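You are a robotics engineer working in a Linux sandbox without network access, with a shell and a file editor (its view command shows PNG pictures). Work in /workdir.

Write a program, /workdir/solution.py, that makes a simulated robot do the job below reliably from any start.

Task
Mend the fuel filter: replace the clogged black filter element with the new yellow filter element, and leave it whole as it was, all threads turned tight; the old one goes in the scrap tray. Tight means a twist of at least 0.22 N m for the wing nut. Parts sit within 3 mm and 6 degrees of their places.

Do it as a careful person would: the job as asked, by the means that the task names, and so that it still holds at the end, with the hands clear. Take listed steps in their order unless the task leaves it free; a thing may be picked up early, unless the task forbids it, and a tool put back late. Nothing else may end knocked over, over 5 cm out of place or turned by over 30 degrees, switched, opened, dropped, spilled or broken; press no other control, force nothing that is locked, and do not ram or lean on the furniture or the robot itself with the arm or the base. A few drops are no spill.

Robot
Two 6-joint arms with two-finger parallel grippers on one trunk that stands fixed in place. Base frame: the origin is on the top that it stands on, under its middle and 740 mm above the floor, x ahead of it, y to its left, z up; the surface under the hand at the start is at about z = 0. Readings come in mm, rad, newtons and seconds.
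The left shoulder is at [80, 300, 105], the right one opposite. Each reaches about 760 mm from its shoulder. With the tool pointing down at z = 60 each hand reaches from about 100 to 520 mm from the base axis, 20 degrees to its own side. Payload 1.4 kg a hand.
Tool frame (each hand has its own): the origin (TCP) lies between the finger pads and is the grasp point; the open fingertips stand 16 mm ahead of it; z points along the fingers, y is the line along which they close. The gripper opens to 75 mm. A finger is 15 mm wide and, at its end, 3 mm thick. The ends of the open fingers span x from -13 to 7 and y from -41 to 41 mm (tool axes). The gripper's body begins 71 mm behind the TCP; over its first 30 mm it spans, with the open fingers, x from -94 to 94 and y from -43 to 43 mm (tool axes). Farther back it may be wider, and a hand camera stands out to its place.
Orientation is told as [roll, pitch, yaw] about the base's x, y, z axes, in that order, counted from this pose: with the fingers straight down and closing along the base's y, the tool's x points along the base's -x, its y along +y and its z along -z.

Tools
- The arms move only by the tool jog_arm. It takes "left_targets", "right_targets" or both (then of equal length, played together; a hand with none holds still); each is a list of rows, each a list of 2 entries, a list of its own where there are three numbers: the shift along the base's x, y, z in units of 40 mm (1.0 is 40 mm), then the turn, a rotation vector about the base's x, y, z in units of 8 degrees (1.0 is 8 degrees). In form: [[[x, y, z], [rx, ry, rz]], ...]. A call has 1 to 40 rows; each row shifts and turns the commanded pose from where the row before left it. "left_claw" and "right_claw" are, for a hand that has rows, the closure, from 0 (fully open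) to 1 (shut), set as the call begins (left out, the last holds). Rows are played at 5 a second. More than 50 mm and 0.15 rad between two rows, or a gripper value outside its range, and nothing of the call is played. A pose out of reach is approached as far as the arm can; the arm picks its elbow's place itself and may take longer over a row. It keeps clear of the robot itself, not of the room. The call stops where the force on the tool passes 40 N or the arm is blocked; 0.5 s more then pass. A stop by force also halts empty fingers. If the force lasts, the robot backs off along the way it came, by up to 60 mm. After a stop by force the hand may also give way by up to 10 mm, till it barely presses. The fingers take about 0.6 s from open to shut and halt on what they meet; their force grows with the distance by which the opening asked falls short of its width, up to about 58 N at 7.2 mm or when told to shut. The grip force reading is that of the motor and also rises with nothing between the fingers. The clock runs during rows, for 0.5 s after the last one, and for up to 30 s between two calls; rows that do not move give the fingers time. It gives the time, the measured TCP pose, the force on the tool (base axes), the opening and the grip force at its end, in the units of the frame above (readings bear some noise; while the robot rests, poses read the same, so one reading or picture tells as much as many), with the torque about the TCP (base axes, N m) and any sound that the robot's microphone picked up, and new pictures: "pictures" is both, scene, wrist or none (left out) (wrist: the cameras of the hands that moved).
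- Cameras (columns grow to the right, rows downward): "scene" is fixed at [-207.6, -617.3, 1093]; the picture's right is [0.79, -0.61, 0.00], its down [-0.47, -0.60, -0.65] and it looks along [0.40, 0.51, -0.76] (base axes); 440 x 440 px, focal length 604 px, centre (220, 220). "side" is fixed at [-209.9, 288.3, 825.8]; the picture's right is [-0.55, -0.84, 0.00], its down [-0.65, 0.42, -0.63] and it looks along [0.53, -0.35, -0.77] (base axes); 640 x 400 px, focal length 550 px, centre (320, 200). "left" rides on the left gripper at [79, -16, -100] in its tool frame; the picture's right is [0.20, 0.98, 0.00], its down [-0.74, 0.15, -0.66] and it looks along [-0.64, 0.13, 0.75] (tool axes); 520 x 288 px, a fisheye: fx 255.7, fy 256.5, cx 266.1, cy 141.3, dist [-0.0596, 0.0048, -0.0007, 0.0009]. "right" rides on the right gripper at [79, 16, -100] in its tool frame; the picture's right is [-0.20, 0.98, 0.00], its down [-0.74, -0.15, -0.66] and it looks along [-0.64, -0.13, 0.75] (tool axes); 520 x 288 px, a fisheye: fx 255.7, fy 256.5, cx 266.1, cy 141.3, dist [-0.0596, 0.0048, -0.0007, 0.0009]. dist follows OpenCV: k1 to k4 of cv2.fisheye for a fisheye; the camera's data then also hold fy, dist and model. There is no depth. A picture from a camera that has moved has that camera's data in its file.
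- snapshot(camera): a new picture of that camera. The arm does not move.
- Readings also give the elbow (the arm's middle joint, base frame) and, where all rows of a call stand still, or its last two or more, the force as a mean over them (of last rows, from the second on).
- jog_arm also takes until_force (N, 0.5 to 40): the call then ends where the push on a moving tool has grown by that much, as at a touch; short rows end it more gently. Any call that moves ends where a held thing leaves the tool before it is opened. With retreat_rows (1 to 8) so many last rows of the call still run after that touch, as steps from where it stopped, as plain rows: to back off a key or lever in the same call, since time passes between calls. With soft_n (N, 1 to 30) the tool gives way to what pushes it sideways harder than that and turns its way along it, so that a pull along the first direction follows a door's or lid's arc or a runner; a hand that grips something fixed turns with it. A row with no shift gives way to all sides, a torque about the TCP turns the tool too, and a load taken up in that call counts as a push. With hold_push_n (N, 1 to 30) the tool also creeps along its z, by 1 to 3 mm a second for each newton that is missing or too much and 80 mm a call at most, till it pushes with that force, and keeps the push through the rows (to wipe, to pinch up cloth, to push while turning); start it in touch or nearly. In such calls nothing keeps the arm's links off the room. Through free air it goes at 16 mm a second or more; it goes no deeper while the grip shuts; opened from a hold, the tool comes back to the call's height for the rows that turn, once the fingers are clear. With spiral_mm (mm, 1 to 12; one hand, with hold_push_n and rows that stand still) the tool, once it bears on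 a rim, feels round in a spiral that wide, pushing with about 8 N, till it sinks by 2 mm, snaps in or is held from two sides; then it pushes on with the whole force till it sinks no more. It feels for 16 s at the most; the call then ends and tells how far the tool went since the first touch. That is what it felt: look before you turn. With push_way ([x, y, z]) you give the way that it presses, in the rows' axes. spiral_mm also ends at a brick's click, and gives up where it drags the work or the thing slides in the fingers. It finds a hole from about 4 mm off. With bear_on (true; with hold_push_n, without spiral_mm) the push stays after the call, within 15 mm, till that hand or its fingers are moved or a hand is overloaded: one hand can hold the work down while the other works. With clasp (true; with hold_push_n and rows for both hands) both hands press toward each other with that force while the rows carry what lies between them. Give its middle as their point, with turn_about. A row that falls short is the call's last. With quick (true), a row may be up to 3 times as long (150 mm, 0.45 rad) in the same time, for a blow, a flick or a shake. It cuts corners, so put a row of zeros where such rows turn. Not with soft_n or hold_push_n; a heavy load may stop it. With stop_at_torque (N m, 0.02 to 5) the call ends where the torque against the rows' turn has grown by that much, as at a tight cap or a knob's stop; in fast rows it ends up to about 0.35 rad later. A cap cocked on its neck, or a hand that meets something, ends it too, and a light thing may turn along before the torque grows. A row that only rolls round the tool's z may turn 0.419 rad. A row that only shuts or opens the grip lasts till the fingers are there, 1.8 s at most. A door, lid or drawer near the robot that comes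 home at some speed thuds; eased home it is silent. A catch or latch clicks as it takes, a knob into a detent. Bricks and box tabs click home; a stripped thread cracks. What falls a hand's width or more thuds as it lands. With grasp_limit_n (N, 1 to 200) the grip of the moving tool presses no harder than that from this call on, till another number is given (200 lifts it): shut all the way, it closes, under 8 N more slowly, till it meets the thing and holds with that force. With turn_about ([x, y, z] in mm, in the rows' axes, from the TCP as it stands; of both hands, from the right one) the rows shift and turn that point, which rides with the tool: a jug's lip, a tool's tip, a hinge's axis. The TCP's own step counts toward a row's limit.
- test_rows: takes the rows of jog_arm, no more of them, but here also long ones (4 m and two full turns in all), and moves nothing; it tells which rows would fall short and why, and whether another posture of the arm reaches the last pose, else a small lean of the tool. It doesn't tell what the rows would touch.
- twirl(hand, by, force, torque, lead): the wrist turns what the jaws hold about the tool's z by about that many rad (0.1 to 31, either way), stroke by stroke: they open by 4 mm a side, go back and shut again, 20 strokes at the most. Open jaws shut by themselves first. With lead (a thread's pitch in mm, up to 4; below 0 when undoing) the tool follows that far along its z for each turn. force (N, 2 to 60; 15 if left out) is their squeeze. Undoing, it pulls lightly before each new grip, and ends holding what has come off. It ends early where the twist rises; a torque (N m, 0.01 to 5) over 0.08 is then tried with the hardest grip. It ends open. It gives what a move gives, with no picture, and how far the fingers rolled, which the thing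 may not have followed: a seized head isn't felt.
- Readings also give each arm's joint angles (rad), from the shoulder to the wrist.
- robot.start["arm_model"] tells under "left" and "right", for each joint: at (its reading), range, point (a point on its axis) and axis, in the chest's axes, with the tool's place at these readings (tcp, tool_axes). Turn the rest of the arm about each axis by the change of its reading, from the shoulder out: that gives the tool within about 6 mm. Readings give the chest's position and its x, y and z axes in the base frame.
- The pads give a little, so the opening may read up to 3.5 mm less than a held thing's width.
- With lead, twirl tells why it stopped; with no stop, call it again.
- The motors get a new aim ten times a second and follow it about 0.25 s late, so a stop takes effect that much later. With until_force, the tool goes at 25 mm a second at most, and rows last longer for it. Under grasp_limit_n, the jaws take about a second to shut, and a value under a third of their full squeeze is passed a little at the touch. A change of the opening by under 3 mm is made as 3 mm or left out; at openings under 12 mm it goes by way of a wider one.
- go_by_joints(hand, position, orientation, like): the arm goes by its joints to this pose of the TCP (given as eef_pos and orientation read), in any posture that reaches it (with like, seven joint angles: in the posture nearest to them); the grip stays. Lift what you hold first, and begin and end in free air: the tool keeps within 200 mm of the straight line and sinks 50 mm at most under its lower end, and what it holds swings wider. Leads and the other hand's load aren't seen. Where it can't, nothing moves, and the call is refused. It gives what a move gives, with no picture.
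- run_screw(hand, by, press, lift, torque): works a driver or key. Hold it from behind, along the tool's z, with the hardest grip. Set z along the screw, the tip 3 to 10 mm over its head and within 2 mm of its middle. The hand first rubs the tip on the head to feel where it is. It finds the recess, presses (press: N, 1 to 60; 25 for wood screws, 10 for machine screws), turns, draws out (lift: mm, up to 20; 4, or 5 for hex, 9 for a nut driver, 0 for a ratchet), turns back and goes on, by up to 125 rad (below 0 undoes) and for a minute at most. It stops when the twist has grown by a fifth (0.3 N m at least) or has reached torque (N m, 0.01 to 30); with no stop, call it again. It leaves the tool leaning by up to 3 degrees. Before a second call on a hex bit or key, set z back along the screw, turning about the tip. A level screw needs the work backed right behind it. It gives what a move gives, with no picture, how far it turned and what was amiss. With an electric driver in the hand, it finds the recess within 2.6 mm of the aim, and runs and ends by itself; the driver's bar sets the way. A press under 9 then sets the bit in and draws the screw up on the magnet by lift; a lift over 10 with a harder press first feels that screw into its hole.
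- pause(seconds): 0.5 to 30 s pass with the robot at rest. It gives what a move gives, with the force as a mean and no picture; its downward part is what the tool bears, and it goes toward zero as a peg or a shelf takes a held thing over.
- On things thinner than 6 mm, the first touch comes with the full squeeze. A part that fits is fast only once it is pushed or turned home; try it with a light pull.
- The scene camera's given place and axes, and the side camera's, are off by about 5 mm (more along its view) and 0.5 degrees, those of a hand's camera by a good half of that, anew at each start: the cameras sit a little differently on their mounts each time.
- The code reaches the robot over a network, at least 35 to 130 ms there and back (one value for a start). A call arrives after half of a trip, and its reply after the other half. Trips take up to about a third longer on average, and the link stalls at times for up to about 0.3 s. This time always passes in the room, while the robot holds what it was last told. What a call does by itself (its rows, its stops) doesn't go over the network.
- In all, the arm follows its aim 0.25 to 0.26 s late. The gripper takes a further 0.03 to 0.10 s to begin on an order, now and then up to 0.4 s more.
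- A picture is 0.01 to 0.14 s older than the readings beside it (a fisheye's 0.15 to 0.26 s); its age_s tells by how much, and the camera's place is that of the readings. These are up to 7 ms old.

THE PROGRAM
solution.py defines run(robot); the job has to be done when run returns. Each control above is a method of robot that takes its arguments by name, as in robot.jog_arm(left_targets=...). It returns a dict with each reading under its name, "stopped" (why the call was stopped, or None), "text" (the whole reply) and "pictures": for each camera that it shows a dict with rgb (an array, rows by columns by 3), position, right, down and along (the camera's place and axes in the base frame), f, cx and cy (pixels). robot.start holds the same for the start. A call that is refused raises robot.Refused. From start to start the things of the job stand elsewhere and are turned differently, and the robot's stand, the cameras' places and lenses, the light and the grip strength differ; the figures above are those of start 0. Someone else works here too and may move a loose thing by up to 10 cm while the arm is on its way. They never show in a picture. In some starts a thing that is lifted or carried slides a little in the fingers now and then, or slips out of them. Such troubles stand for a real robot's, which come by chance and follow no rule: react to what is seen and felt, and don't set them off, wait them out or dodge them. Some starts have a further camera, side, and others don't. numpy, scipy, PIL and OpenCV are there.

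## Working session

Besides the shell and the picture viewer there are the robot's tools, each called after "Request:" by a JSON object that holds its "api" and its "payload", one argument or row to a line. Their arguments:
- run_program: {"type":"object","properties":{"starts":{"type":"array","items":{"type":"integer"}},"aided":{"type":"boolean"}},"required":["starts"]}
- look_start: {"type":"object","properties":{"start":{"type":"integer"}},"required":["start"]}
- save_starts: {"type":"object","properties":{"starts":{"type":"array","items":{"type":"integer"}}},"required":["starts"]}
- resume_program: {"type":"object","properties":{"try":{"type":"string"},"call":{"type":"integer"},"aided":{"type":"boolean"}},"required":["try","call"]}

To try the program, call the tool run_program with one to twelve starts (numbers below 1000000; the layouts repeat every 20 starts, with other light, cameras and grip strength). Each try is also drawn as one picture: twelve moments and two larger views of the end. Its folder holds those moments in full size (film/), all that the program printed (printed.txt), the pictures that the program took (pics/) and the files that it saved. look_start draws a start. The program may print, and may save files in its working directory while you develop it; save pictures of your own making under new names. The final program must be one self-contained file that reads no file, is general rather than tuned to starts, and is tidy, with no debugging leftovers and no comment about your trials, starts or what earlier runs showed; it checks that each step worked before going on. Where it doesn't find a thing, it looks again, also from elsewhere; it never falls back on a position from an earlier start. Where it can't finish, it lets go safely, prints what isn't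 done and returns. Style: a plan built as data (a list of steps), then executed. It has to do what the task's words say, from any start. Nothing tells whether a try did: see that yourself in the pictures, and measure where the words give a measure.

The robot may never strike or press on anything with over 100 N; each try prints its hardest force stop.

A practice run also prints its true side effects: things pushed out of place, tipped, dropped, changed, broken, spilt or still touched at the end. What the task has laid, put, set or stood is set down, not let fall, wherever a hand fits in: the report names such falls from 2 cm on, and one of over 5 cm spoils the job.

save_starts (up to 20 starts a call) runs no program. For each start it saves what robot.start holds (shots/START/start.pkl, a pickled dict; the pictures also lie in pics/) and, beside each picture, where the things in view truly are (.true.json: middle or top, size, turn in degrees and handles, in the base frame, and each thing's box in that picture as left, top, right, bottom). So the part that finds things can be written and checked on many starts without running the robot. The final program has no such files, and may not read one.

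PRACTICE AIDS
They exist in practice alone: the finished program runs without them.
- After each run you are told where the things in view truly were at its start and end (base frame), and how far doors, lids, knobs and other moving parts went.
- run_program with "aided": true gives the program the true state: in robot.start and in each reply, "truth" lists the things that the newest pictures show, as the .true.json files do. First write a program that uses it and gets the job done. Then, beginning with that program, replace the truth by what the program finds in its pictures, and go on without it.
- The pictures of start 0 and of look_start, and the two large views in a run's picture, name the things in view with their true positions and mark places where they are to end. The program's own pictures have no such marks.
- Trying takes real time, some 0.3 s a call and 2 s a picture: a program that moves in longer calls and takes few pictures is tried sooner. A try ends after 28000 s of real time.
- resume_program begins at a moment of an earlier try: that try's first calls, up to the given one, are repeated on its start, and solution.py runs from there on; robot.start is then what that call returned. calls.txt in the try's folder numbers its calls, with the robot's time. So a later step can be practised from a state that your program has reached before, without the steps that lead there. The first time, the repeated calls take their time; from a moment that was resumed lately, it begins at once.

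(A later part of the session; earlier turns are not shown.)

```bash
cd /workdir; cat > dump.py <<'E'
import pickle,json,numpy as np
from PIL import Image
for s in range(20):
    d=pickle.load(open(f'shots/{s}/start.pkl','rb'))
    t=json.load(open(f'shots/{s}/pics/000_scene.true.json'))['things']
    print(s,list(d['pictures']),d['left_eef_pos'],d['right_eef_pos'],d['pictures']['scene']['position'],d['pictures']['scene']['f'],d['pictures']['scene']['rgb'].shape,d['pictures'].get('side',{}).get('position'))
    oth=set()
    for x in t:
        if x['name'] in('yellow filter element','filter lid','wing nut','scrap','nylon sealing washer') or 'filter' in x['name']:
            print('    ',{k:v for k,v in x.items() if k!='box'})
        else: oth.add(x['name'])
    print('    ',oth)
d=pickle.load(open('shots/0/start.pkl','rb'))
for k,v in d.items():
    if k!='pictures': print(k,v)
print({k:v for k,v in d['pictures']['left'].items() if k!='rgb'})
E
python3 dump.py
python3 - <<'E'
import pickle,numpy as np
from PIL import Image
for n in range(2):
    im=Image.new('RGB',(440*4,440*3))
    for i in range(10):
        s=n*10+i
        d=pickle.load(open(f'/workdir/shots/{s}/start.pkl','rb'))
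        im.paste(Image.fromarray(d['pictures']['scene']['rgb']),(440*(i%4),440*(i//4)))
    im.save(f'/workdir/pics/scenes{n}.png')
E
```

```text
0 ['scene', 'right', 'left', 'side'] [305.3, 296.3, 136.9] [396.0, -295.9, 120.7] [-207.6 -617.3 1093. ] 604.4 (440, 440, 3) [-209.9  288.3  825.8]
     {'name': 'yellow filter element', 'centre': [287.0, 200.0, 25.0], 'size': [54.0, 54.0, 50.0], 'yaw': -48.0, 'tilt': 0, 'foot_top_z': [0.0, 50.0]}
     {'name': 'filter lid', 'centre': [248.0, 41.0, 73.0], 'size': [68.0, 68.0, 57.0], 'yaw': -87.0, 'tilt': 0, 'foot_top_z': [44.0, 101.0]}
     {'name': 'nylon sealing washer', 'centre': [248.0, 41.0, 105.0], 'size': [23.0, 22.0, 8.0], 'yaw': -87.0, 'tilt': 0, 'foot_top_z': [101.0, 109.0]}
     {'name': 'wing nut', 'centre': [248.0, 41.0, 120.0], 'size': [41.0, 18.0, 21.0], 'yaw': -87.0, 'tilt': 0, 'foot_top_z': [109.0, 130.0]}
     {'name': 'scrap', 'top': [290.0, -111.0, 4.0], 'size': [114.0, 114.0], 'yaw': -75.0}
     {'parts board', 'delivery valve', 'copper washer', 'pump barrel', 'valve spring'}
1 ['scene', 'right', 'left', 'side'] [398.3, 296.1, 112.7] [397.8, -296.0, 119.3] [-332.7 -587.7 1073.2] 604.4 (440, 440, 3) [550.5 405.8 843.9]
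     {'name': 'yellow filter element', 'centre': [213.0, 137.0, 25.0], 'size': [54.0, 54.0, 50.0], 'yaw': -176.0, 'tilt': 0, 'foot_top_z': [0.0, 50.0]}
     {'name': 'filter lid', 'centre': [295.0, 26.0, 73.0], 'size': [68.0, 68.0, 57.0], 'yaw': -93.0, 'tilt': 0, 'foot_top_z': [44.0, 101.0]}
     {'name': 'nylon sealing washer', 'centre': [295.0, 26.0, 105.0], 'size': [23.0, 22.0, 8.0], 'yaw': -93.0, 'tilt': 0, 'foot_top_z': [101.0, 109.0]}
     {'name': 'wing nut', 'centre': [295.0, 26.0, 120.0], 'size': [41.0, 18.0, 21.0], 'yaw': -93.0, 'tilt': 0, 'foot_top_z': [109.0, 130.0]}
     {'name': 'scrap', 'top': [266.0, -121.0, 4.0], 'size': [114.0, 114.0], 'yaw': -83.0}
     {'parts board', 'delivery valve', 'copper washer', 'pump barrel', 'valve spring'}
2 ['scene', 'right', 'left', 'side'] [397.4, 298.1, 112.1] [397.4, -296.1, 118.8] [-234.2  376.3  844.2] 555.4 (440, 440, 3) [-119.  -757.5 1104.8]
     {'name': 'yellow filter element', 'centre': [165.0, 116.0, 25.0], 'size': [54.0, 54.0, 50.0], 'yaw': 23.0, 'tilt': 0, 'foot_top_z': [0.0, 50.0]}
     {'name': 'filter lid', 'centre': [248.0, -26.0, 73.0], 'size': [68.0, 68.0, 57.0], 'yaw': -86.0, 'tilt': 0, 'foot_top_z': [44.0, 101.0]}
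     {'name': 'nylon sealing washer', 'centre': [248.0, -26.0, 105.0], 'size': [23.0, 22.0, 8.0], 'yaw': -86.0, 'tilt': 0, 'foot_top_z': [101.0, 109.0]}
     {'name': 'wing nut', 'centre': [248.0, -26.0, 120.0], 'size': [41.0, 18.0, 21.0], 'yaw': -86.0, 'tilt': 0, 'foot_top_z': [109.0, 130.0]}
     {'name': 'scrap', 'top': [231.0, -180.0, 4.0], 'size': [114.0, 114.0], 'yaw': -74.0}
     {'parts board', 'delivery valve', 'copper washer', 'pump barrel', 'valve spring'}
3 ['scene', 'right', 'left', 'side'] [397.0, 296.5, 120.0] [396.3, -295.8, 126.6] [-259.8 -622.5 1051.1] 604.4 (440, 440, 3) [-19.4 438.5 847.4]
     {'name': 'yellow filter element', 'centre': [389.0, 5.0, 25.0], 'size': [54.0, 54.0, 50.0], 'yaw': -119.0, 'tilt': 0, 'foot_top_z': [0.0, 50.0]}
     {'name': 'filter lid', 'centre': [258.0, 49.0, 73.0], 'size': [68.0, 68.0, 57.0], 'yaw': -92.0, 'tilt': 0, 'foot_top_z': [44.0, 101.0]}
     {'name': 'nylon sealing washer', 'centre': [258.0, 49.0, 105.0], 'size': [23.0, 22.0, 8.0], 'yaw': -92.0, 'tilt': 0, 'foot_top_z': [101.0, 109.0]}
     {'name': 'wing nut', 'centre': [258.0, 49.0, 120.0], 'size': [41.0, 18.0, 21.0], 'yaw': -92.0, 'tilt': 0, 'foot_top_z': [109.0, 130.0]}
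     {'name': 'scrap', 'top': [242.0, -98.0, 4.0], 'size': [114.0, 114.0], 'yaw': -89.0}
     {'parts board', 'delivery valve', 'copper washer', 'pump barrel', 'valve spring'}
4 ['scene', 'right', 'left', 'side'] [399.2, 296.5, 111.0] [398.3, -295.3, 117.6] [-357.   372.4  770.1] 604.4 (440, 440, 3) [536.8 459.9 816.4]
     {'name': 'yellow filter element', 'centre': [110.0, 72.0, 25.0], 'size': [54.0, 54.0, 50.0], 'yaw': 169.0, 'tilt': 0, 'foot_top_z': [0.0, 50.0]}
     {'name': 'filter lid', 'centre': [245.0, -82.0, 73.0], 'size': [68.0, 68.0, 57.0], 'yaw': -83.0, 'tilt': 0, 'foot_top_z': [44.0, 101.0]}
     {'name': 'nylon sealing washer', 'centre': [245.0, -82.0, 105.0], 'size': [23.0, 22.0, 8.0], 'yaw': -83.0, 'tilt': 0, 'foot_top_z': [101.0, 109.0]}
     {'name': 'wing nut', 'centre': [245.0, -82.0, 120.0], 'size': [41.0, 18.0, 21.0], 'yaw': -83.0, 'tilt': 0, 'foot_top_z': [109.0, 130.0]}
     {'name': 'scrap', 'top': [244.0, -248.0, 4.0], 'size': [114.0, 114.0], 'yaw': -81.0}
     {'parts board', 'scrap tray', 'delivery valve', 'copper washer', 'pump barrel'}
5 ['scene', 'right', 'left', 'side'] [398.8, 295.3, 101.1] [394.9, -296.2, 123.2] [-282.7 -550.8  671.3] 456.6 (440, 440, 3) [-157.9  600.5  706.2]
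     {'name': 'yellow filter element', 'centre': [145.0, 44.0, 25.0], 'size': [54.0, 54.0, 50.0], 'yaw': -151.0, 'tilt': 0, 'foot_top_z': [0.0, 50.0]}
     {'name': 'filter lid', 'centre': [290.0, 14.0, 73.0], 'size': [68.0, 68.0, 57.0], 'yaw': -89.0, 'tilt': 0, 'foot_top_z': [44.0, 101.0]}
     {'name': 'nylon sealing washer', 'centre': [290.0, 14.0, 105.0], 'size': [23.0, 22.0, 8.0], 'yaw': -89.0, 'tilt': 0, 'foot_top_z': [101.0, 109.0]}
     {'name': 'wing nut', 'centre': [290.0, 14.0, 120.0], 'size': [41.0, 18.0, 21.0], 'yaw': -89.0, 'tilt': 0, 'foot_top_z': [109.0, 130.0]}
     {'name': 'scrap', 'top': [229.0, -117.0, 4.0], 'size': [114.0, 114.0], 'yaw': -98.0}
     {'parts board', 'delivery valve', 'copper washer', 'pump barrel', 'valve spring'}
6 ['scene', 'right', 'left', 'side'] [306.3, 296.6, 113.5] [396.1, -295.9, 120.5] [-136.8 -863.  1020.5] 604.4 (440, 440, 3) [-329.7  385.8  784.7]
     {'name': 'yellow filter element', 'centre': [124.0, 116.0, 25.0], 'size': [54.0, 54.0, 50.0], 'yaw': -52.0, 'tilt': 0, 'foot_top_z': [0.0, 50.0]}
     {'name': 'filter lid', 'centre': [244.0, 32.0, 73.0], 'size': [68.0, 68.0, 57.0], 'yaw': -84.0, 'tilt': 0, 'foot_top_z': [44.0, 101.0]}
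     {'name': 'nylon sealing washer', 'centre': [244.0, 32.0, 105.0], 'size': [23.0, 22.0, 8.0], 'yaw': -84.0, 'tilt': 0, 'foot_top_z': [101.0, 109.0]}
     {'name': 'wing nut', 'centre': [244.0, 32.0, 120.0], 'size': [41.0, 18.0, 21.0], 'yaw': -84.0, 'tilt': 0, 'foot_top_z': [109.0, 130.0]}
     {'name': 'scrap', 'top': [268.0, -111.0, 4.0], 'size': [114.0, 114.0], 'yaw': -90.0}
     {'parts board', 'delivery valve', 'copper washer', 'pump barrel', 'valve spring'}
7 ['scene', 'right', 'left', 'side'] [398.7, 295.3, 111.0] [398.5, -295.9, 118.3] [-461.6 -542.  1093.2] 604.4 (440, 440, 3) [ 182.6 -591.4  850.3]
     {'name': 'yellow filter element', 'centre': [223.0, 350.0, 25.0], 'size': [54.0, 54.0, 50.0], 'yaw': 173.0, 'tilt': 0, 'foot_top_z': [0.0, 50.0]}
     {'name': 'filter lid', 'centre': [292.0, 132.0, 73.0], 'size': [68.0, 68.0, 57.0], 'yaw': -95.0, 'tilt': 0, 'foot_top_z': [44.0, 101.0]}
     {'name': 'nylon sealing washer', 'centre': [292.0, 132.0, 105.0], 'size': [23.0, 22.0, 8.0], 'yaw': -95.0, 'tilt': 0, 'foot_top_z': [101.0, 109.0]}
     {'name': 'wing nut', 'centre': [292.0, 132.0, 120.0], 'size': [41.0, 18.0, 21.0], 'yaw': -95.0, 'tilt': 0, 'foot_top_z': [109.0, 130.0]}
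     {'name': 'scrap', 'top': [193.0, 5.0, 4.0], 'size': [114.0, 114.0], 'yaw': -125.0}
     {'name': 'fuel filter leaflet', 'centre': [575.0, 220.0, 133.0], 'size': [420.0, 193.0, 265.0], 'yaw': -105.0, 'tilt': 0, 'foot_top_z': [0.0, 265.0]}
     {'parts board', 'delivery valve', 'copper washer', 'pump barrel', 'valve spring'}
8 ['scene', 'right', 'left', 'side'] [397.7, 296.0, 104.5] [398.3, -296.3, 115.8] [-459.5 -445.9 1084.3] 604.4 (440, 440, 3) [ 505.6 -405.8  866.9]
     {'name': 'yellow filter element', 'centre': [235.0, 188.0, 25.0], 'size': [54.0, 54.0, 50.0], 'yaw': 96.0, 'tilt': 0, 'foot_top_z': [0.0, 50.0]}
     {'name': 'filter lid', 'centre': [281.0, 28.0, 73.0], 'size': [68.0, 68.0, 57.0], 'yaw': -97.0, 'tilt': 0, 'foot_top_z': [44.0, 101.0]}
     {'name': 'nylon sealing washer', 'centre': [281.0, 28.0, 105.0], 'size': [23.0, 22.0, 8.0], 'yaw': -97.0, 'tilt': 0, 'foot_top_z': [101.0, 109.0]}
     {'name': 'wing nut', 'centre': [281.0, 28.0, 120.0], 'size': [41.0, 18.0, 21.0], 'yaw': -97.0, 'tilt': 0, 'foot_top_z': [109.0, 130.0]}
     {'name': 'scrap', 'top': [301.0, -118.0, 4.0], 'size': [114.0, 114.0], 'yaw': -73.0}
     {'parts board', 'delivery valve', 'copper washer', 'pump barrel', 'valve spring'}
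9 ['scene', 'right', 'left', 'side'] [397.6, 296.1, 111.8] [397.8, -296.3, 118.4] [-432.3 -348.7  717.4] 604.4 (440, 440, 3) [ 74.4 511.2 916. ]
     {'name': 'yellow filter element', 'centre': [125.0, 80.0, 25.0], 'size': [54.0, 54.0, 50.0], 'yaw': -7.0, 'tilt': 0, 'foot_top_z': [0.0, 50.0]}
     {'name': 'filter lid', 'centre': [263.0, 34.0, 73.0], 'size': [68.0, 68.0, 57.0], 'yaw': -95.0, 'tilt': 0, 'foot_top_z': [44.0, 101.0]}
     {'name': 'nylon sealing washer', 'centre': [263.0, 34.0, 105.0], 'size': [23.0, 22.0, 8.0], 'yaw': -95.0, 'tilt': 0, 'foot_top_z': [101.0, 109.0]}
     {'name': 'wing nut', 'centre': [263.0, 34.0, 120.0], 'size': [41.0, 18.0, 21.0], 'yaw': -95.0, 'tilt': 0, 'foot_top_z': [109.0, 130.0]}
     {'name': 'scrap', 'top': [153.0, -99.0, 4.0], 'size': [114.0, 114.0], 'yaw': -104.0}
     {'parts board', 'delivery valve', 'copper washer', 'pump barrel', 'valve spring'}
10 ['scene', 'right', 'left', 'side'] [301.7, 296.3, 143.3] [398.9, -295.5, 118.2] [-179.3  294.7  871.6] 516.3 (440, 440, 3) [  75.8 -463.9  871.5]
     {'name': 'yellow filter element', 'centre': [272.0, 119.0, 25.0], 'size': [54.0, 54.0, 50.0], 'yaw': 54.0, 'tilt': 0, 'foot_top_z': [0.0, 50.0]}
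     {'name': 'filter lid', 'centre': [217.0, 25.0, 73.0], 'size': [68.0, 68.0, 57.0], 'yaw': -90.0, 'tilt': 0, 'foot_top_z': [44.0, 101.0]}
     {'name': 'nylon sealing washer', 'centre': [217.0, 26.0, 105.0], 'size': [23.0, 22.0, 8.0], 'yaw': -90.0, 'tilt': 0, 'foot_top_z': [101.0, 109.0]}
     {'name': 'wing nut', 'centre': [217.0, 25.0, 120.0], 'size': [41.0, 18.0, 21.0], 'yaw': -90.0, 'tilt': 0, 'foot_top_z': [109.0, 130.0]}
     {'name': 'scrap', 'top': [240.0, -116.0, 4.0], 'size': [114.0, 114.0], 'yaw': -86.0}
     {'parts board', 'delivery valve', 'copper washer', 'pump barrel', 'valve spring'}
11 ['scene', 'right', 'left', 'side'] [397.7, 296.0, 112.5] [398.2, -296.5, 119.5] [-118.2  478.   748.1] 604.4 (440, 440, 3) [ -17.  -554.9  748. ]
     {'name': 'yellow filter element', 'centre': [284.0, 160.0, 25.0], 'size': [54.0, 54.0, 50.0], 'yaw': -119.0, 'tilt': 0, 'foot_top_z': [0.0, 50.0]}
     {'name': 'filter lid', 'centre': [290.0, -50.0, 73.0], 'size': [68.0, 68.0, 57.0], 'yaw': -88.0, 'tilt': 0, 'foot_top_z': [44.0, 101.0]}
     {'name': 'nylon sealing washer', 'centre': [290.0, -50.0, 105.0], 'size': [23.0, 22.0, 8.0], 'yaw': -88.0, 'tilt': 0, 'foot_top_z': [101.0, 109.0]}
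     {'name': 'wing nut', 'centre': [290.0, -50.0, 120.0], 'size': [41.0, 18.0, 21.0], 'yaw': -88.0, 'tilt': 0, 'foot_top_z': [109.0, 130.0]}
     {'name': 'scrap', 'top': [382.0, -183.0, 4.0], 'size': [114.0, 114.0], 'yaw': -76.0}
     {'parts board', 'scrap tray', 'delivery valve', 'copper washer', 'pump barrel'}
12 ['scene', 'right', 'left', 'side'] [397.9, 296.4, 112.0] [398.6, -296.4, 118.3] [-67.6 519.1 782.9] 500.3 (440, 440, 3) [-100.2  -67.   979.3]
     {'name': 'yellow filter element', 'centre': [326.0, 47.0, 25.0], 'size': [54.0, 54.0, 50.0], 'yaw': 29.0, 'tilt': 0, 'foot_top_z': [0.0, 50.0]}
     {'name': 'filter lid', 'centre': [276.0, -72.0, 73.0], 'size': [68.0, 68.0, 57.0], 'yaw': -85.0, 'tilt': 0, 'foot_top_z': [44.0, 101.0]}
     {'name': 'nylon sealing washer', 'centre': [276.0, -72.0, 105.0], 'size': [23.0, 22.0, 8.0], 'yaw': -85.0, 'tilt': 0, 'foot_top_z': [101.0, 109.0]}
     {'name': 'wing nut', 'centre': [276.0, -72.0, 120.0], 'size': [41.0, 18.0, 21.0], 'yaw': -85.0, 'tilt': 0, 'foot_top_z': [109.0, 130.0]}
     {'name': 'scrap', 'top': [323.0, -223.0, 4.0], 'size': [114.0, 114.0], 'yaw': -98.0}
     {'parts board', 'scrap tray', 'delivery valve', 'copper washer', 'pump barrel'}
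13 ['scene', 'right', 'left', 'side'] [398.8, 296.1, 112.8] [301.7, -296.1, 127.3] [-346.8 -256.   821.6] 517.9 (440, 440, 3) [ 98.4 580.1 821.5]
     {'name': 'yellow filter element', 'centre': [129.0, 107.0, 25.0], 'size': [54.0, 54.0, 50.0], 'yaw': 172.0, 'tilt': 0, 'foot_top_z': [0.0, 50.0]}
     {'name': 'filter lid', 'centre': [253.0, -38.0, 73.0], 'size': [68.0, 68.0, 57.0], 'yaw': -94.0, 'tilt': 0, 'foot_top_z': [44.0, 101.0]}
     {'name': 'nylon sealing washer', 'centre': [253.0, -38.0, 105.0], 'size': [23.0, 22.0, 8.0], 'yaw': -94.0, 'tilt': 0, 'foot_top_z': [101.0, 109.0]}
     {'name': 'wing nut', 'centre': [253.0, -38.0, 120.0], 'size': [41.0, 18.0, 21.0], 'yaw': -94.0, 'tilt': 0, 'foot_top_z': [109.0, 130.0]}
     {'name': 'scrap', 'top': [227.0, -181.0, 4.0], 'size': [114.0, 114.0], 'yaw': -88.0}
     {'pump barrel', 'parts board', 'delivery valve', 'copper washer'}
14 ['scene', 'right', 'left', 'side'] [396.6, 295.8, 112.0] [398.4, -296.3, 118.5] [-272.7 -442.9  757.5] 604.4 (440, 440, 3) [-1122.3 -1219.6  1291.9]
     {'name': 'yellow filter element', 'centre': [210.0, 104.0, 25.0], 'size': [54.0, 54.0, 50.0], 'yaw': -9.0, 'tilt': 0, 'foot_top_z': [0.0, 50.0]}
     {'name': 'filter lid', 'centre': [248.0, -84.0, 73.0], 'size': [68.0, 68.0, 57.0], 'yaw': -85.0, 'tilt': 0, 'foot_top_z': [44.0, 101.0]}
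     {'name': 'nylon sealing washer', 'centre': [248.0, -84.0, 105.0], 'size': [23.0, 22.0, 8.0], 'yaw': -85.0, 'tilt': 0, 'foot_top_z': [101.0, 109.0]}
     {'name': 'wing nut', 'centre': [248.0, -84.0, 120.0], 'size': [41.0, 18.0, 21.0], 'yaw': -85.0, 'tilt': 0, 'foot_top_z': [109.0, 130.0]}
     {'parts board', 'delivery valve', 'copper washer', 'pump barrel', 'valve spring'}
15 ['scene', 'right', 'left', 'side'] [398.1, 296.5, 124.7] [398.4, -296.4, 118.6] [-443.8  761.1  958.4] 604.4 (440, 440, 3) [-388.8 -916.4  784.3]
     {'name': 'yellow filter element', 'centre': [121.0, 46.0, 25.0], 'size': [54.0, 54.0, 50.0], 'yaw': 86.0, 'tilt': 0, 'foot_top_z': [0.0, 50.0]}
     {'name': 'filter lid', 'centre': [258.0, -14.0, 73.0], 'size': [68.0, 68.0, 57.0], 'yaw': -92.0, 'tilt': 0, 'foot_top_z': [44.0, 101.0]}
     {'name': 'nylon sealing washer', 'centre': [258.0, -14.0, 105.0], 'size': [23.0, 22.0, 8.0], 'yaw': -92.0, 'tilt': 0, 'foot_top_z': [101.0, 109.0]}
     {'name': 'wing nut', 'centre': [258.0, -14.0, 120.0], 'size': [41.0, 18.0, 21.0], 'yaw': -92.0, 'tilt': 0, 'foot_top_z': [109.0, 130.0]}
     {'name': 'scrap', 'top': [296.0, -150.0, 4.0], 'size': [114.0, 114.0], 'yaw': -85.0}
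     {'parts board', 'scrap tray', 'delivery valve', 'copper washer', 'pump barrel', 'valve spring'}
16 ['scene', 'right', 'left', 'side'] [305.7, 296.4, 127.0] [399.1, -295.9, 115.2] [  67.4 -493.9  889.4] 578.2 (440, 440, 3) [-271.5  286.8  889.4]
     {'name': 'yellow filter element', 'centre': [150.0, 137.0, 25.0], 'size': [54.0, 54.0, 50.0], 'yaw': -51.0, 'tilt': 0, 'foot_top_z': [0.0, 50.0]}
     {'name': 'filter lid', 'centre': [222.0, 33.0, 73.0], 'size': [68.0, 68.0, 57.0], 'yaw': -93.0, 'tilt': 0, 'foot_top_z': [44.0, 101.0]}
     {'name': 'nylon sealing washer', 'centre': [222.0, 33.0, 105.0], 'size': [23.0, 22.0, 8.0], 'yaw': -93.0, 'tilt': 0, 'foot_top_z': [101.0, 109.0]}
     {'name': 'wing nut', 'centre': [222.0, 33.0, 120.0], 'size': [41.0, 18.0, 21.0], 'yaw': -93.0, 'tilt': 0, 'foot_top_z': [109.0, 130.0]}
     {'name': 'scrap', 'top': [164.0, -117.0, 4.0], 'size': [114.0, 114.0], 'yaw': -90.0}
     {'parts board', 'delivery valve', 'copper washer', 'pump barrel', 'valve spring'}
17 ['scene', 'right', 'left', 'side'] [398.7, 295.5, 105.0] [399.4, -297.2, 123.7] [-271.5  459.6  724.2] 452.1 (440, 440, 3) [ -14.7 -593.   724. ]
     {'name': 'yellow filter element', 'centre': [241.0, 148.0, 25.0], 'size': [54.0, 54.0, 50.0], 'yaw': -25.0, 'tilt': 0, 'foot_top_z': [0.0, 50.0]}
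     {'name': 'filter lid', 'centre': [243.0, -22.0, 73.0], 'size': [68.0, 68.0, 57.0], 'yaw': -96.0, 'tilt': 0, 'foot_top_z': [44.0, 101.0]}
     {'name': 'nylon sealing washer', 'centre': [243.0, -22.0, 105.0], 'size': [23.0, 22.0, 8.0], 'yaw': -96.0, 'tilt': 0, 'foot_top_z': [101.0, 109.0]}
     {'name': 'wing nut', 'centre': [243.0, -22.0, 120.0], 'size': [41.0, 18.0, 21.0], 'yaw': -96.0, 'tilt': 0, 'foot_top_z': [109.0, 130.0]}
     {'name': 'scrap', 'top': [240.0, -164.0, 4.0], 'size': [114.0, 114.0], 'yaw': -95.0}
     {'parts board', 'scrap tray', 'delivery valve', 'copper washer', 'pump barrel', 'valve spring'}
18 ['scene', 'right', 'left', 'side'] [398.1, 296.0, 115.5] [395.1, -295.8, 122.5] [-309.4 -752.5  910.3] 604.4 (440, 440, 3) [ 35.  132.5 991.1]
     {'name': 'yellow filter element', 'centre': [251.0, 165.0, 25.0], 'size': [54.0, 54.0, 50.0], 'yaw': 50.0, 'tilt': 0, 'foot_top_z': [0.0, 50.0]}
     {'name': 'filter lid', 'centre': [267.0, 12.0, 73.0], 'size': [68.0, 68.0, 57.0], 'yaw': -92.0, 'tilt': 0, 'foot_top_z': [44.0, 101.0]}
     {'name': 'nylon sealing washer', 'centre': [267.0, 12.0, 105.0], 'size': [23.0, 22.0, 8.0], 'yaw': -92.0, 'tilt': 0, 'foot_top_z': [101.0, 109.0]}
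     {'name': 'wing nut', 'centre': [267.0, 12.0, 120.0], 'size': [41.0, 18.0, 21.0], 'yaw': -92.0, 'tilt': 0, 'foot_top_z': [109.0, 130.0]}
     {'name': 'scrap', 'top': [294.0, -143.0, 4.0], 'size': [114.0, 114.0], 'yaw': -95.0}
     {'parts board', 'delivery valve', 'copper washer', 'pump barrel', 'valve spring'}
19 ['scene', 'right', 'left', 'side'] [309.9, 296.3, 114.6] [399.0, -296.0, 118.4] [ -30.1 -542.4  852.9] 488.0 (440, 440, 3) [ 577.3 -402.9  854.3]
     {'name': 'yellow filter element', 'centre': [136.0, 3.0, 25.0], 'size': [54.0, 54.0, 50.0], 'yaw': -12.0, 'tilt': 0, 'foot_top_z': [0.0, 50.0]}
     {'name': 'filter lid', 'centre': [246.0, 48.0, 73.0], 'size': [68.0, 68.0, 57.0], 'yaw': -85.0, 'tilt': 0, 'foot_top_z': [44.0, 101.0]}
     {'name': 'nylon sealing washer', 'centre': [246.0, 48.0, 105.0], 'size': [23.0, 22.0, 8.0], 'yaw': -85.0, 'tilt': 0, 'foot_top_z': [101.0, 109.0]}
     {'name': 'wing nut', 'centre': [246.0, 48.0, 120.0], 'size': [41.0, 18.0, 21.0], 'yaw': -85.0, 'tilt': 0, 'foot_top_z': [109.0, 130.0]}
     {'name': 'scrap', 'top': [237.0, -116.0, 4.0], 'size': [114.0, 114.0], 'yaw': -82.0}
     {'parts board', 'delivery valve', 'copper washer', 'pump barrel', 'valve spring'}
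stopped None
text clock: 0.0
left_eef_pos: [305.3, 296.3, 136.9]
left_orientation: [-0.005, 0.019, 0.0]
left_contact_force: [0.2, 0.3, 0.7]
left_wrist_torque: [-0.01, -0.02, 0.0]
left_gripper_width: 75.0
left_grasp_force: 0.1
left_joint angles: [0.009, 0.082, 0.0, 1.696, 1.382, 1.566, 0.009]
left_elbow: [101.8, 299.9, 367.9]
right_eef_pos: [396.0, -295.9, 120.7]
right_orientation: [0.005, 0.04, -0.007]
right_contact_force: [0.5, 0.2, -0.3]
right_wrist_torque: [-0.02, -0.03, -0.02]
right_gripper_width: 75.0
right_grasp_force: 0.1
right_joint angles: [0.009, 0.464, 0.0, 1.276, 1.443, 1.566, 0.016]
right_elbow: [197.9, -298.9, 341.0]
chest position: [-0.0, -0.1, 105.1]
chest axes: [[1.0, 0.0, 0.0], [0.0, 1.0, 0.0], [0.0, 0.0, 1.0]]
clock 0.0
left_eef_pos [305.3, 296.3, 136.9]
left_orientation [-0.005, 0.019, 0.0]
left_contact_force [0.2, 0.3, 0.7]
left_wrist_torque [-0.01, -0.02, 0.0]
left_gripper_width 75.0
left_grasp_force 0.1
left_joint angles [0.009, 0.082, 0.0, 1.696, 1.382, 1.566, 0.009]
left_elbow [101.8, 299.9, 367.9]
right_eef_pos [396.0, -295.9, 120.7]
right_orientation [0.005, 0.04, -0.007]
right_contact_force [0.5, 0.2, -0.3]
right_wrist_torque [-0.02, -0.03, -0.02]
right_gripper_width 75.0
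right_grasp_force 0.1
right_joint angles [0.009, 0.464, 0.0, 1.276, 1.443, 1.566, 0.016]
right_elbow [197.9, -298.9, 341.0]
chest position [-0.0, -0.1, 105.1]
chest axes [[1.0, 0.0, 0.0], [0.0, 1.0, 0.0], [0.0, 0.0, 1.0]]
arm_model {'left': {'at': [0.00925, 0.08221, 0.00017, 1.69594, 1.3823, 1.56556, 0.00942], 'range': [[-2.58309, 3.01942], [-1.53589, 2.05949], [0.0, 0.0], [0.03491, 3.05433], [-1.53589, 1.53589], [0.03491, 3.10669], [-2.05949, 2.05949]], 'point': [[60.0, 300.0, -40.9], [80.0, 299.8, 0.0], [80.0, 299.8, 0.0], [101.7, 299.6, 263.1], [353.8, 297.3, 271.4], [391.9, 296.9, 196.7], [351.7, 297.1, 162.1]], 'axis': [[0.0, 0.0, -1.0], [0.0093, 1.0, 0.0], [0.0, 0.0, 0.0], [0.0093, 1.0, 0.0], [0.0093, 1.0, 0.0], [0.9998, -0.0093, -0.019], [0.019, 0.0051, 0.9998]], 'slides': [False, False, False, False, False, False, False], 'tcp': [305.2, 296.4, 32.0], 'tool_axes': [[-0.9998, -0.0001, 0.019], [-0.0002, 1.0, -0.0051], [-0.019, -0.0051, -0.9998]]}, 'right': {'at': [0.00803, 0.46478, 0.0, 1.27514, 1.44269, 1.56573, 0.01588], 'range': [[-2.58309, 3.01942], [-1.53589, 2.05949], [0.0, 0.0], [0.03491, 3.05433], [-1.53589, 1.53589], [0.03491, 3.10669], [-2.05949, 2.05949]], 'point': [[60.0, -300.0, -40.9], [80.0, -299.8, 0.0], [80.0, -299.8, 0.0], [198.3, -298.9, 236.0], [449.9, -296.9, 254.0], [486.3, -296.6, 178.4], [445.4, -296.7, 144.8]], 'axis': [[0.0, 0.0, 1.0], [-0.008, 1.0, 0.0], [0.0, 0.0, 0.0], [-0.008, 1.0, 0.0], [-0.008, 1.0, 0.0], [-0.9991, -0.008, 0.0409], [-0.0409, 0.0048, -0.9992]], 'slides': [False, False, False, False, False, False, False], 'tcp': [396.1, -295.8, 15.7], 'tool_axes': [[-0.9991, 0.0078, 0.041], [0.008, 1.0, 0.0045], [-0.0409, 0.0048, -0.9992]]}}
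{'position': array([229. , 279.8, 239.6]), 'right': array([-2.036e-01,  9.791e-01, -2.000e-04]), 'down': array([0.7511, 0.1563, 0.6414]), 'along': array([ 0.628 ,  0.1304, -0.7672]), 'f': 255.7, 'cx': 266.1, 'cy': 141.3, 'fy': 256.5, 'dist': array([-0.0596,  0.0048, -0.0007,  0.0009]), 'model': 'fisheye', 'age_s': 0.21}
```

View /workdir/pics/scenes0.png

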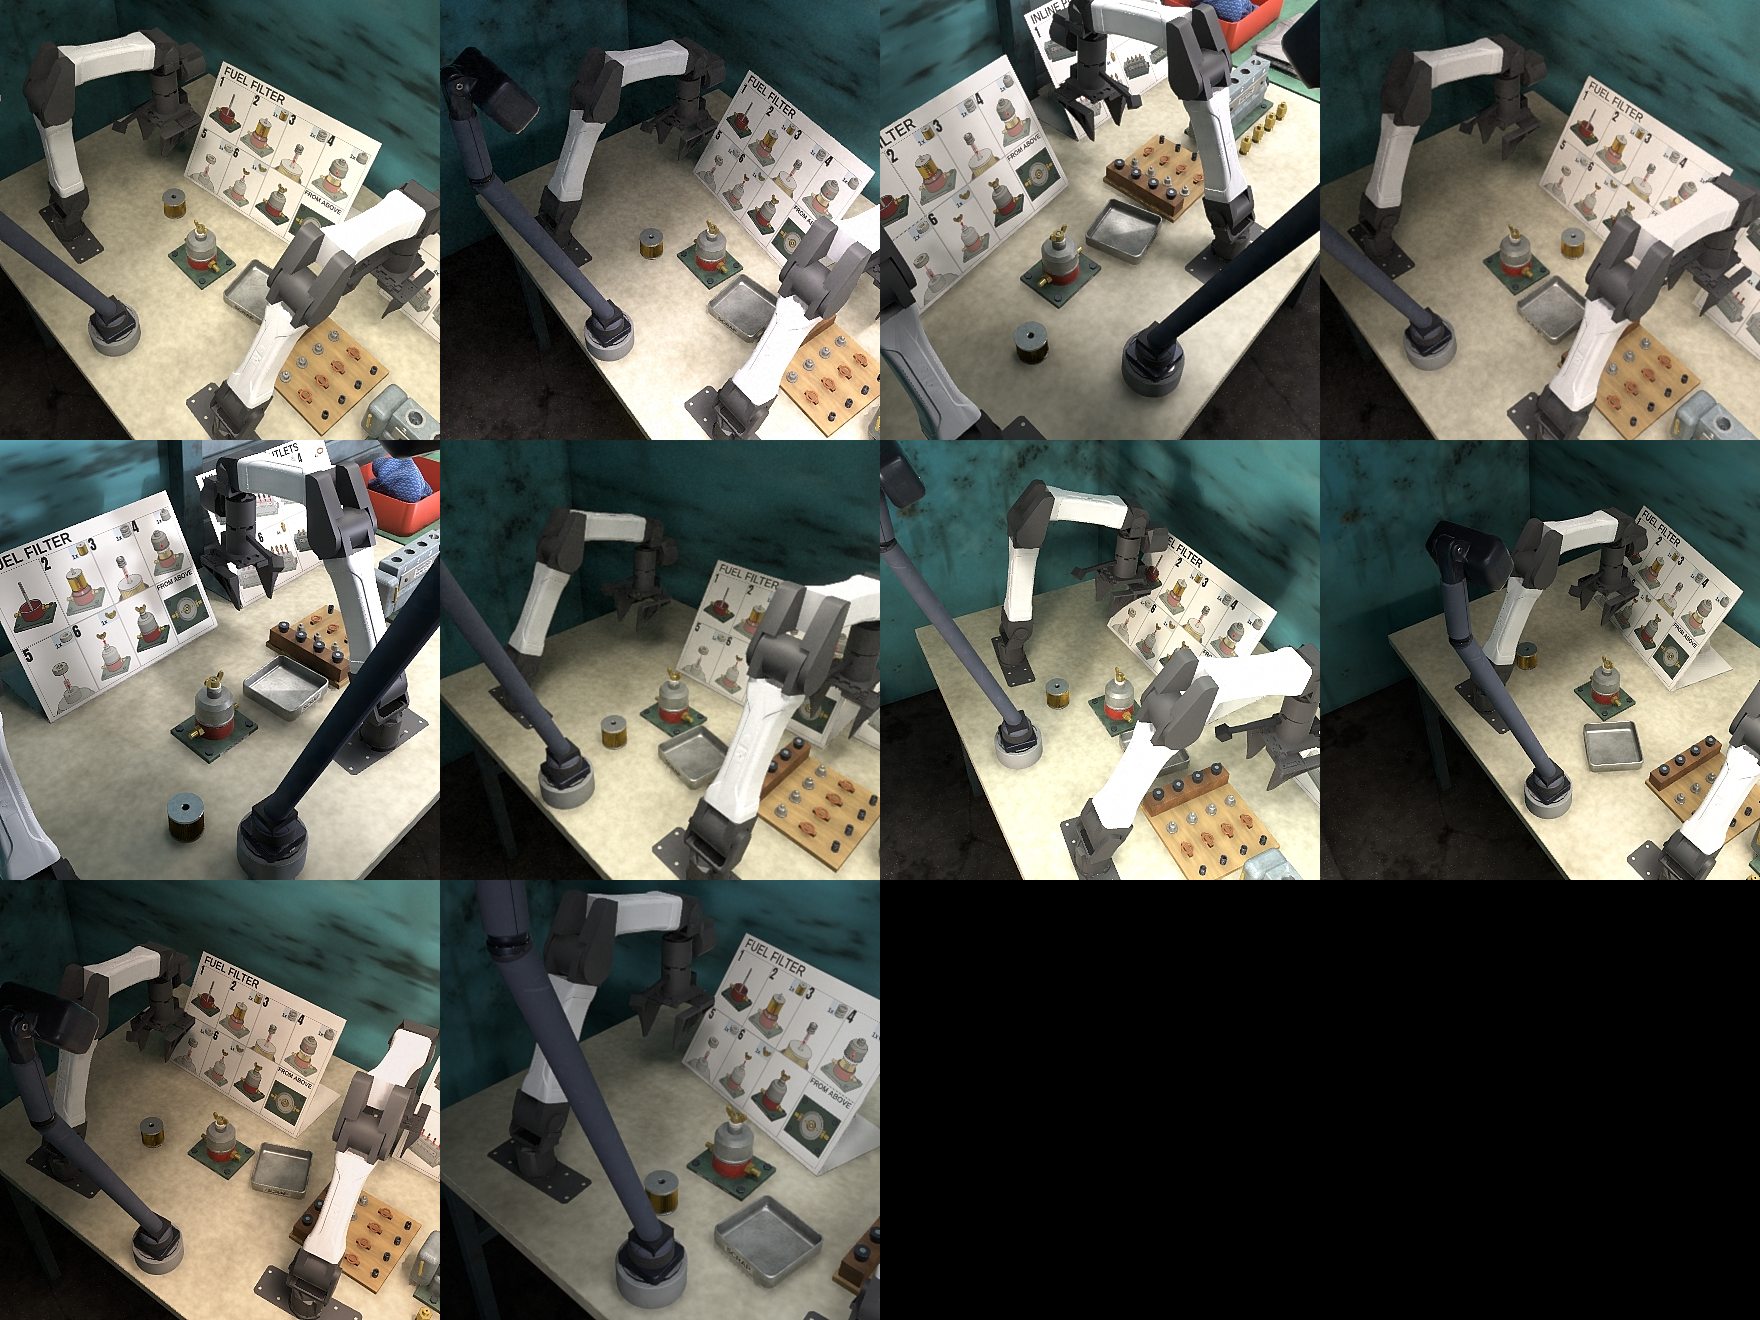

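View /workdir/pics/scenes1.png

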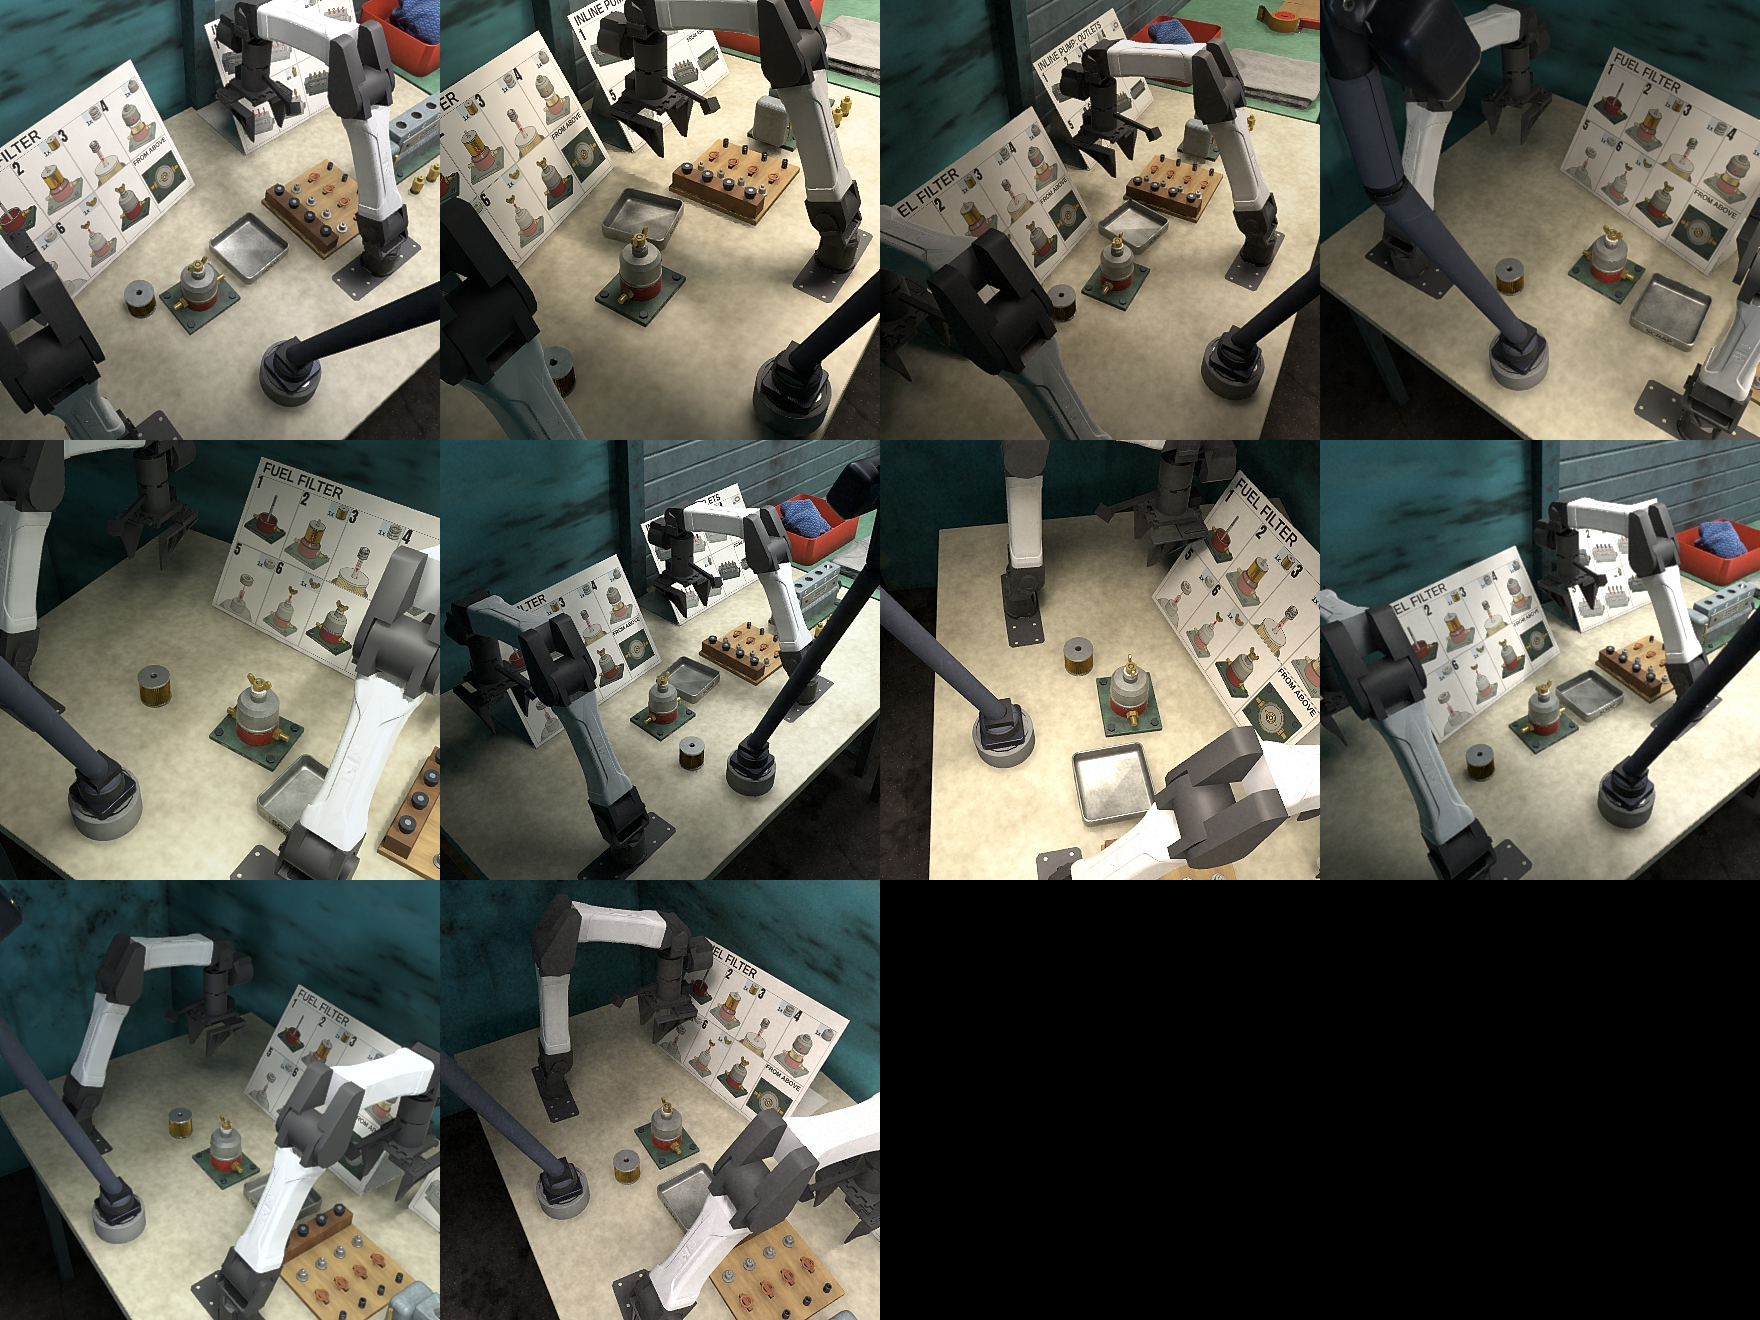

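```bash
cd /workdir; python3 - <<'E'
import pickle,numpy as np
from PIL import Image
def g(s,c): return Image.fromarray(pickle.load(open(f'/workdir/shots/{s}/start.pkl','rb'))['pictures'][c]['rgb'])
im=Image.new('RGB',(1800,1000))
im.paste(g(14,'scene').crop((205,10,440,250)).resize((940,960),Image.LANCZOS),(0,0))
im.paste(g(14,'scene').crop((120,210,320,345)).resize((800,540),Image.LANCZOS),(960,0))
im.paste(g(11,'scene').crop((145,215,265,330)).resize((480,460),Image.LANCZOS),(960,540))
im.save('pics/z.png')
im=Image.new('RGB',(640*3,400*4))
for i,s in enumerate([1,3,4,5,7,8,9,11,12,14,18,19]):
    im.paste(g(s,'side').resize((640,400)),(640*(i%3),400*(i//3)))
im.save('pics/sides.png')
E
```

```text
(no output)
```

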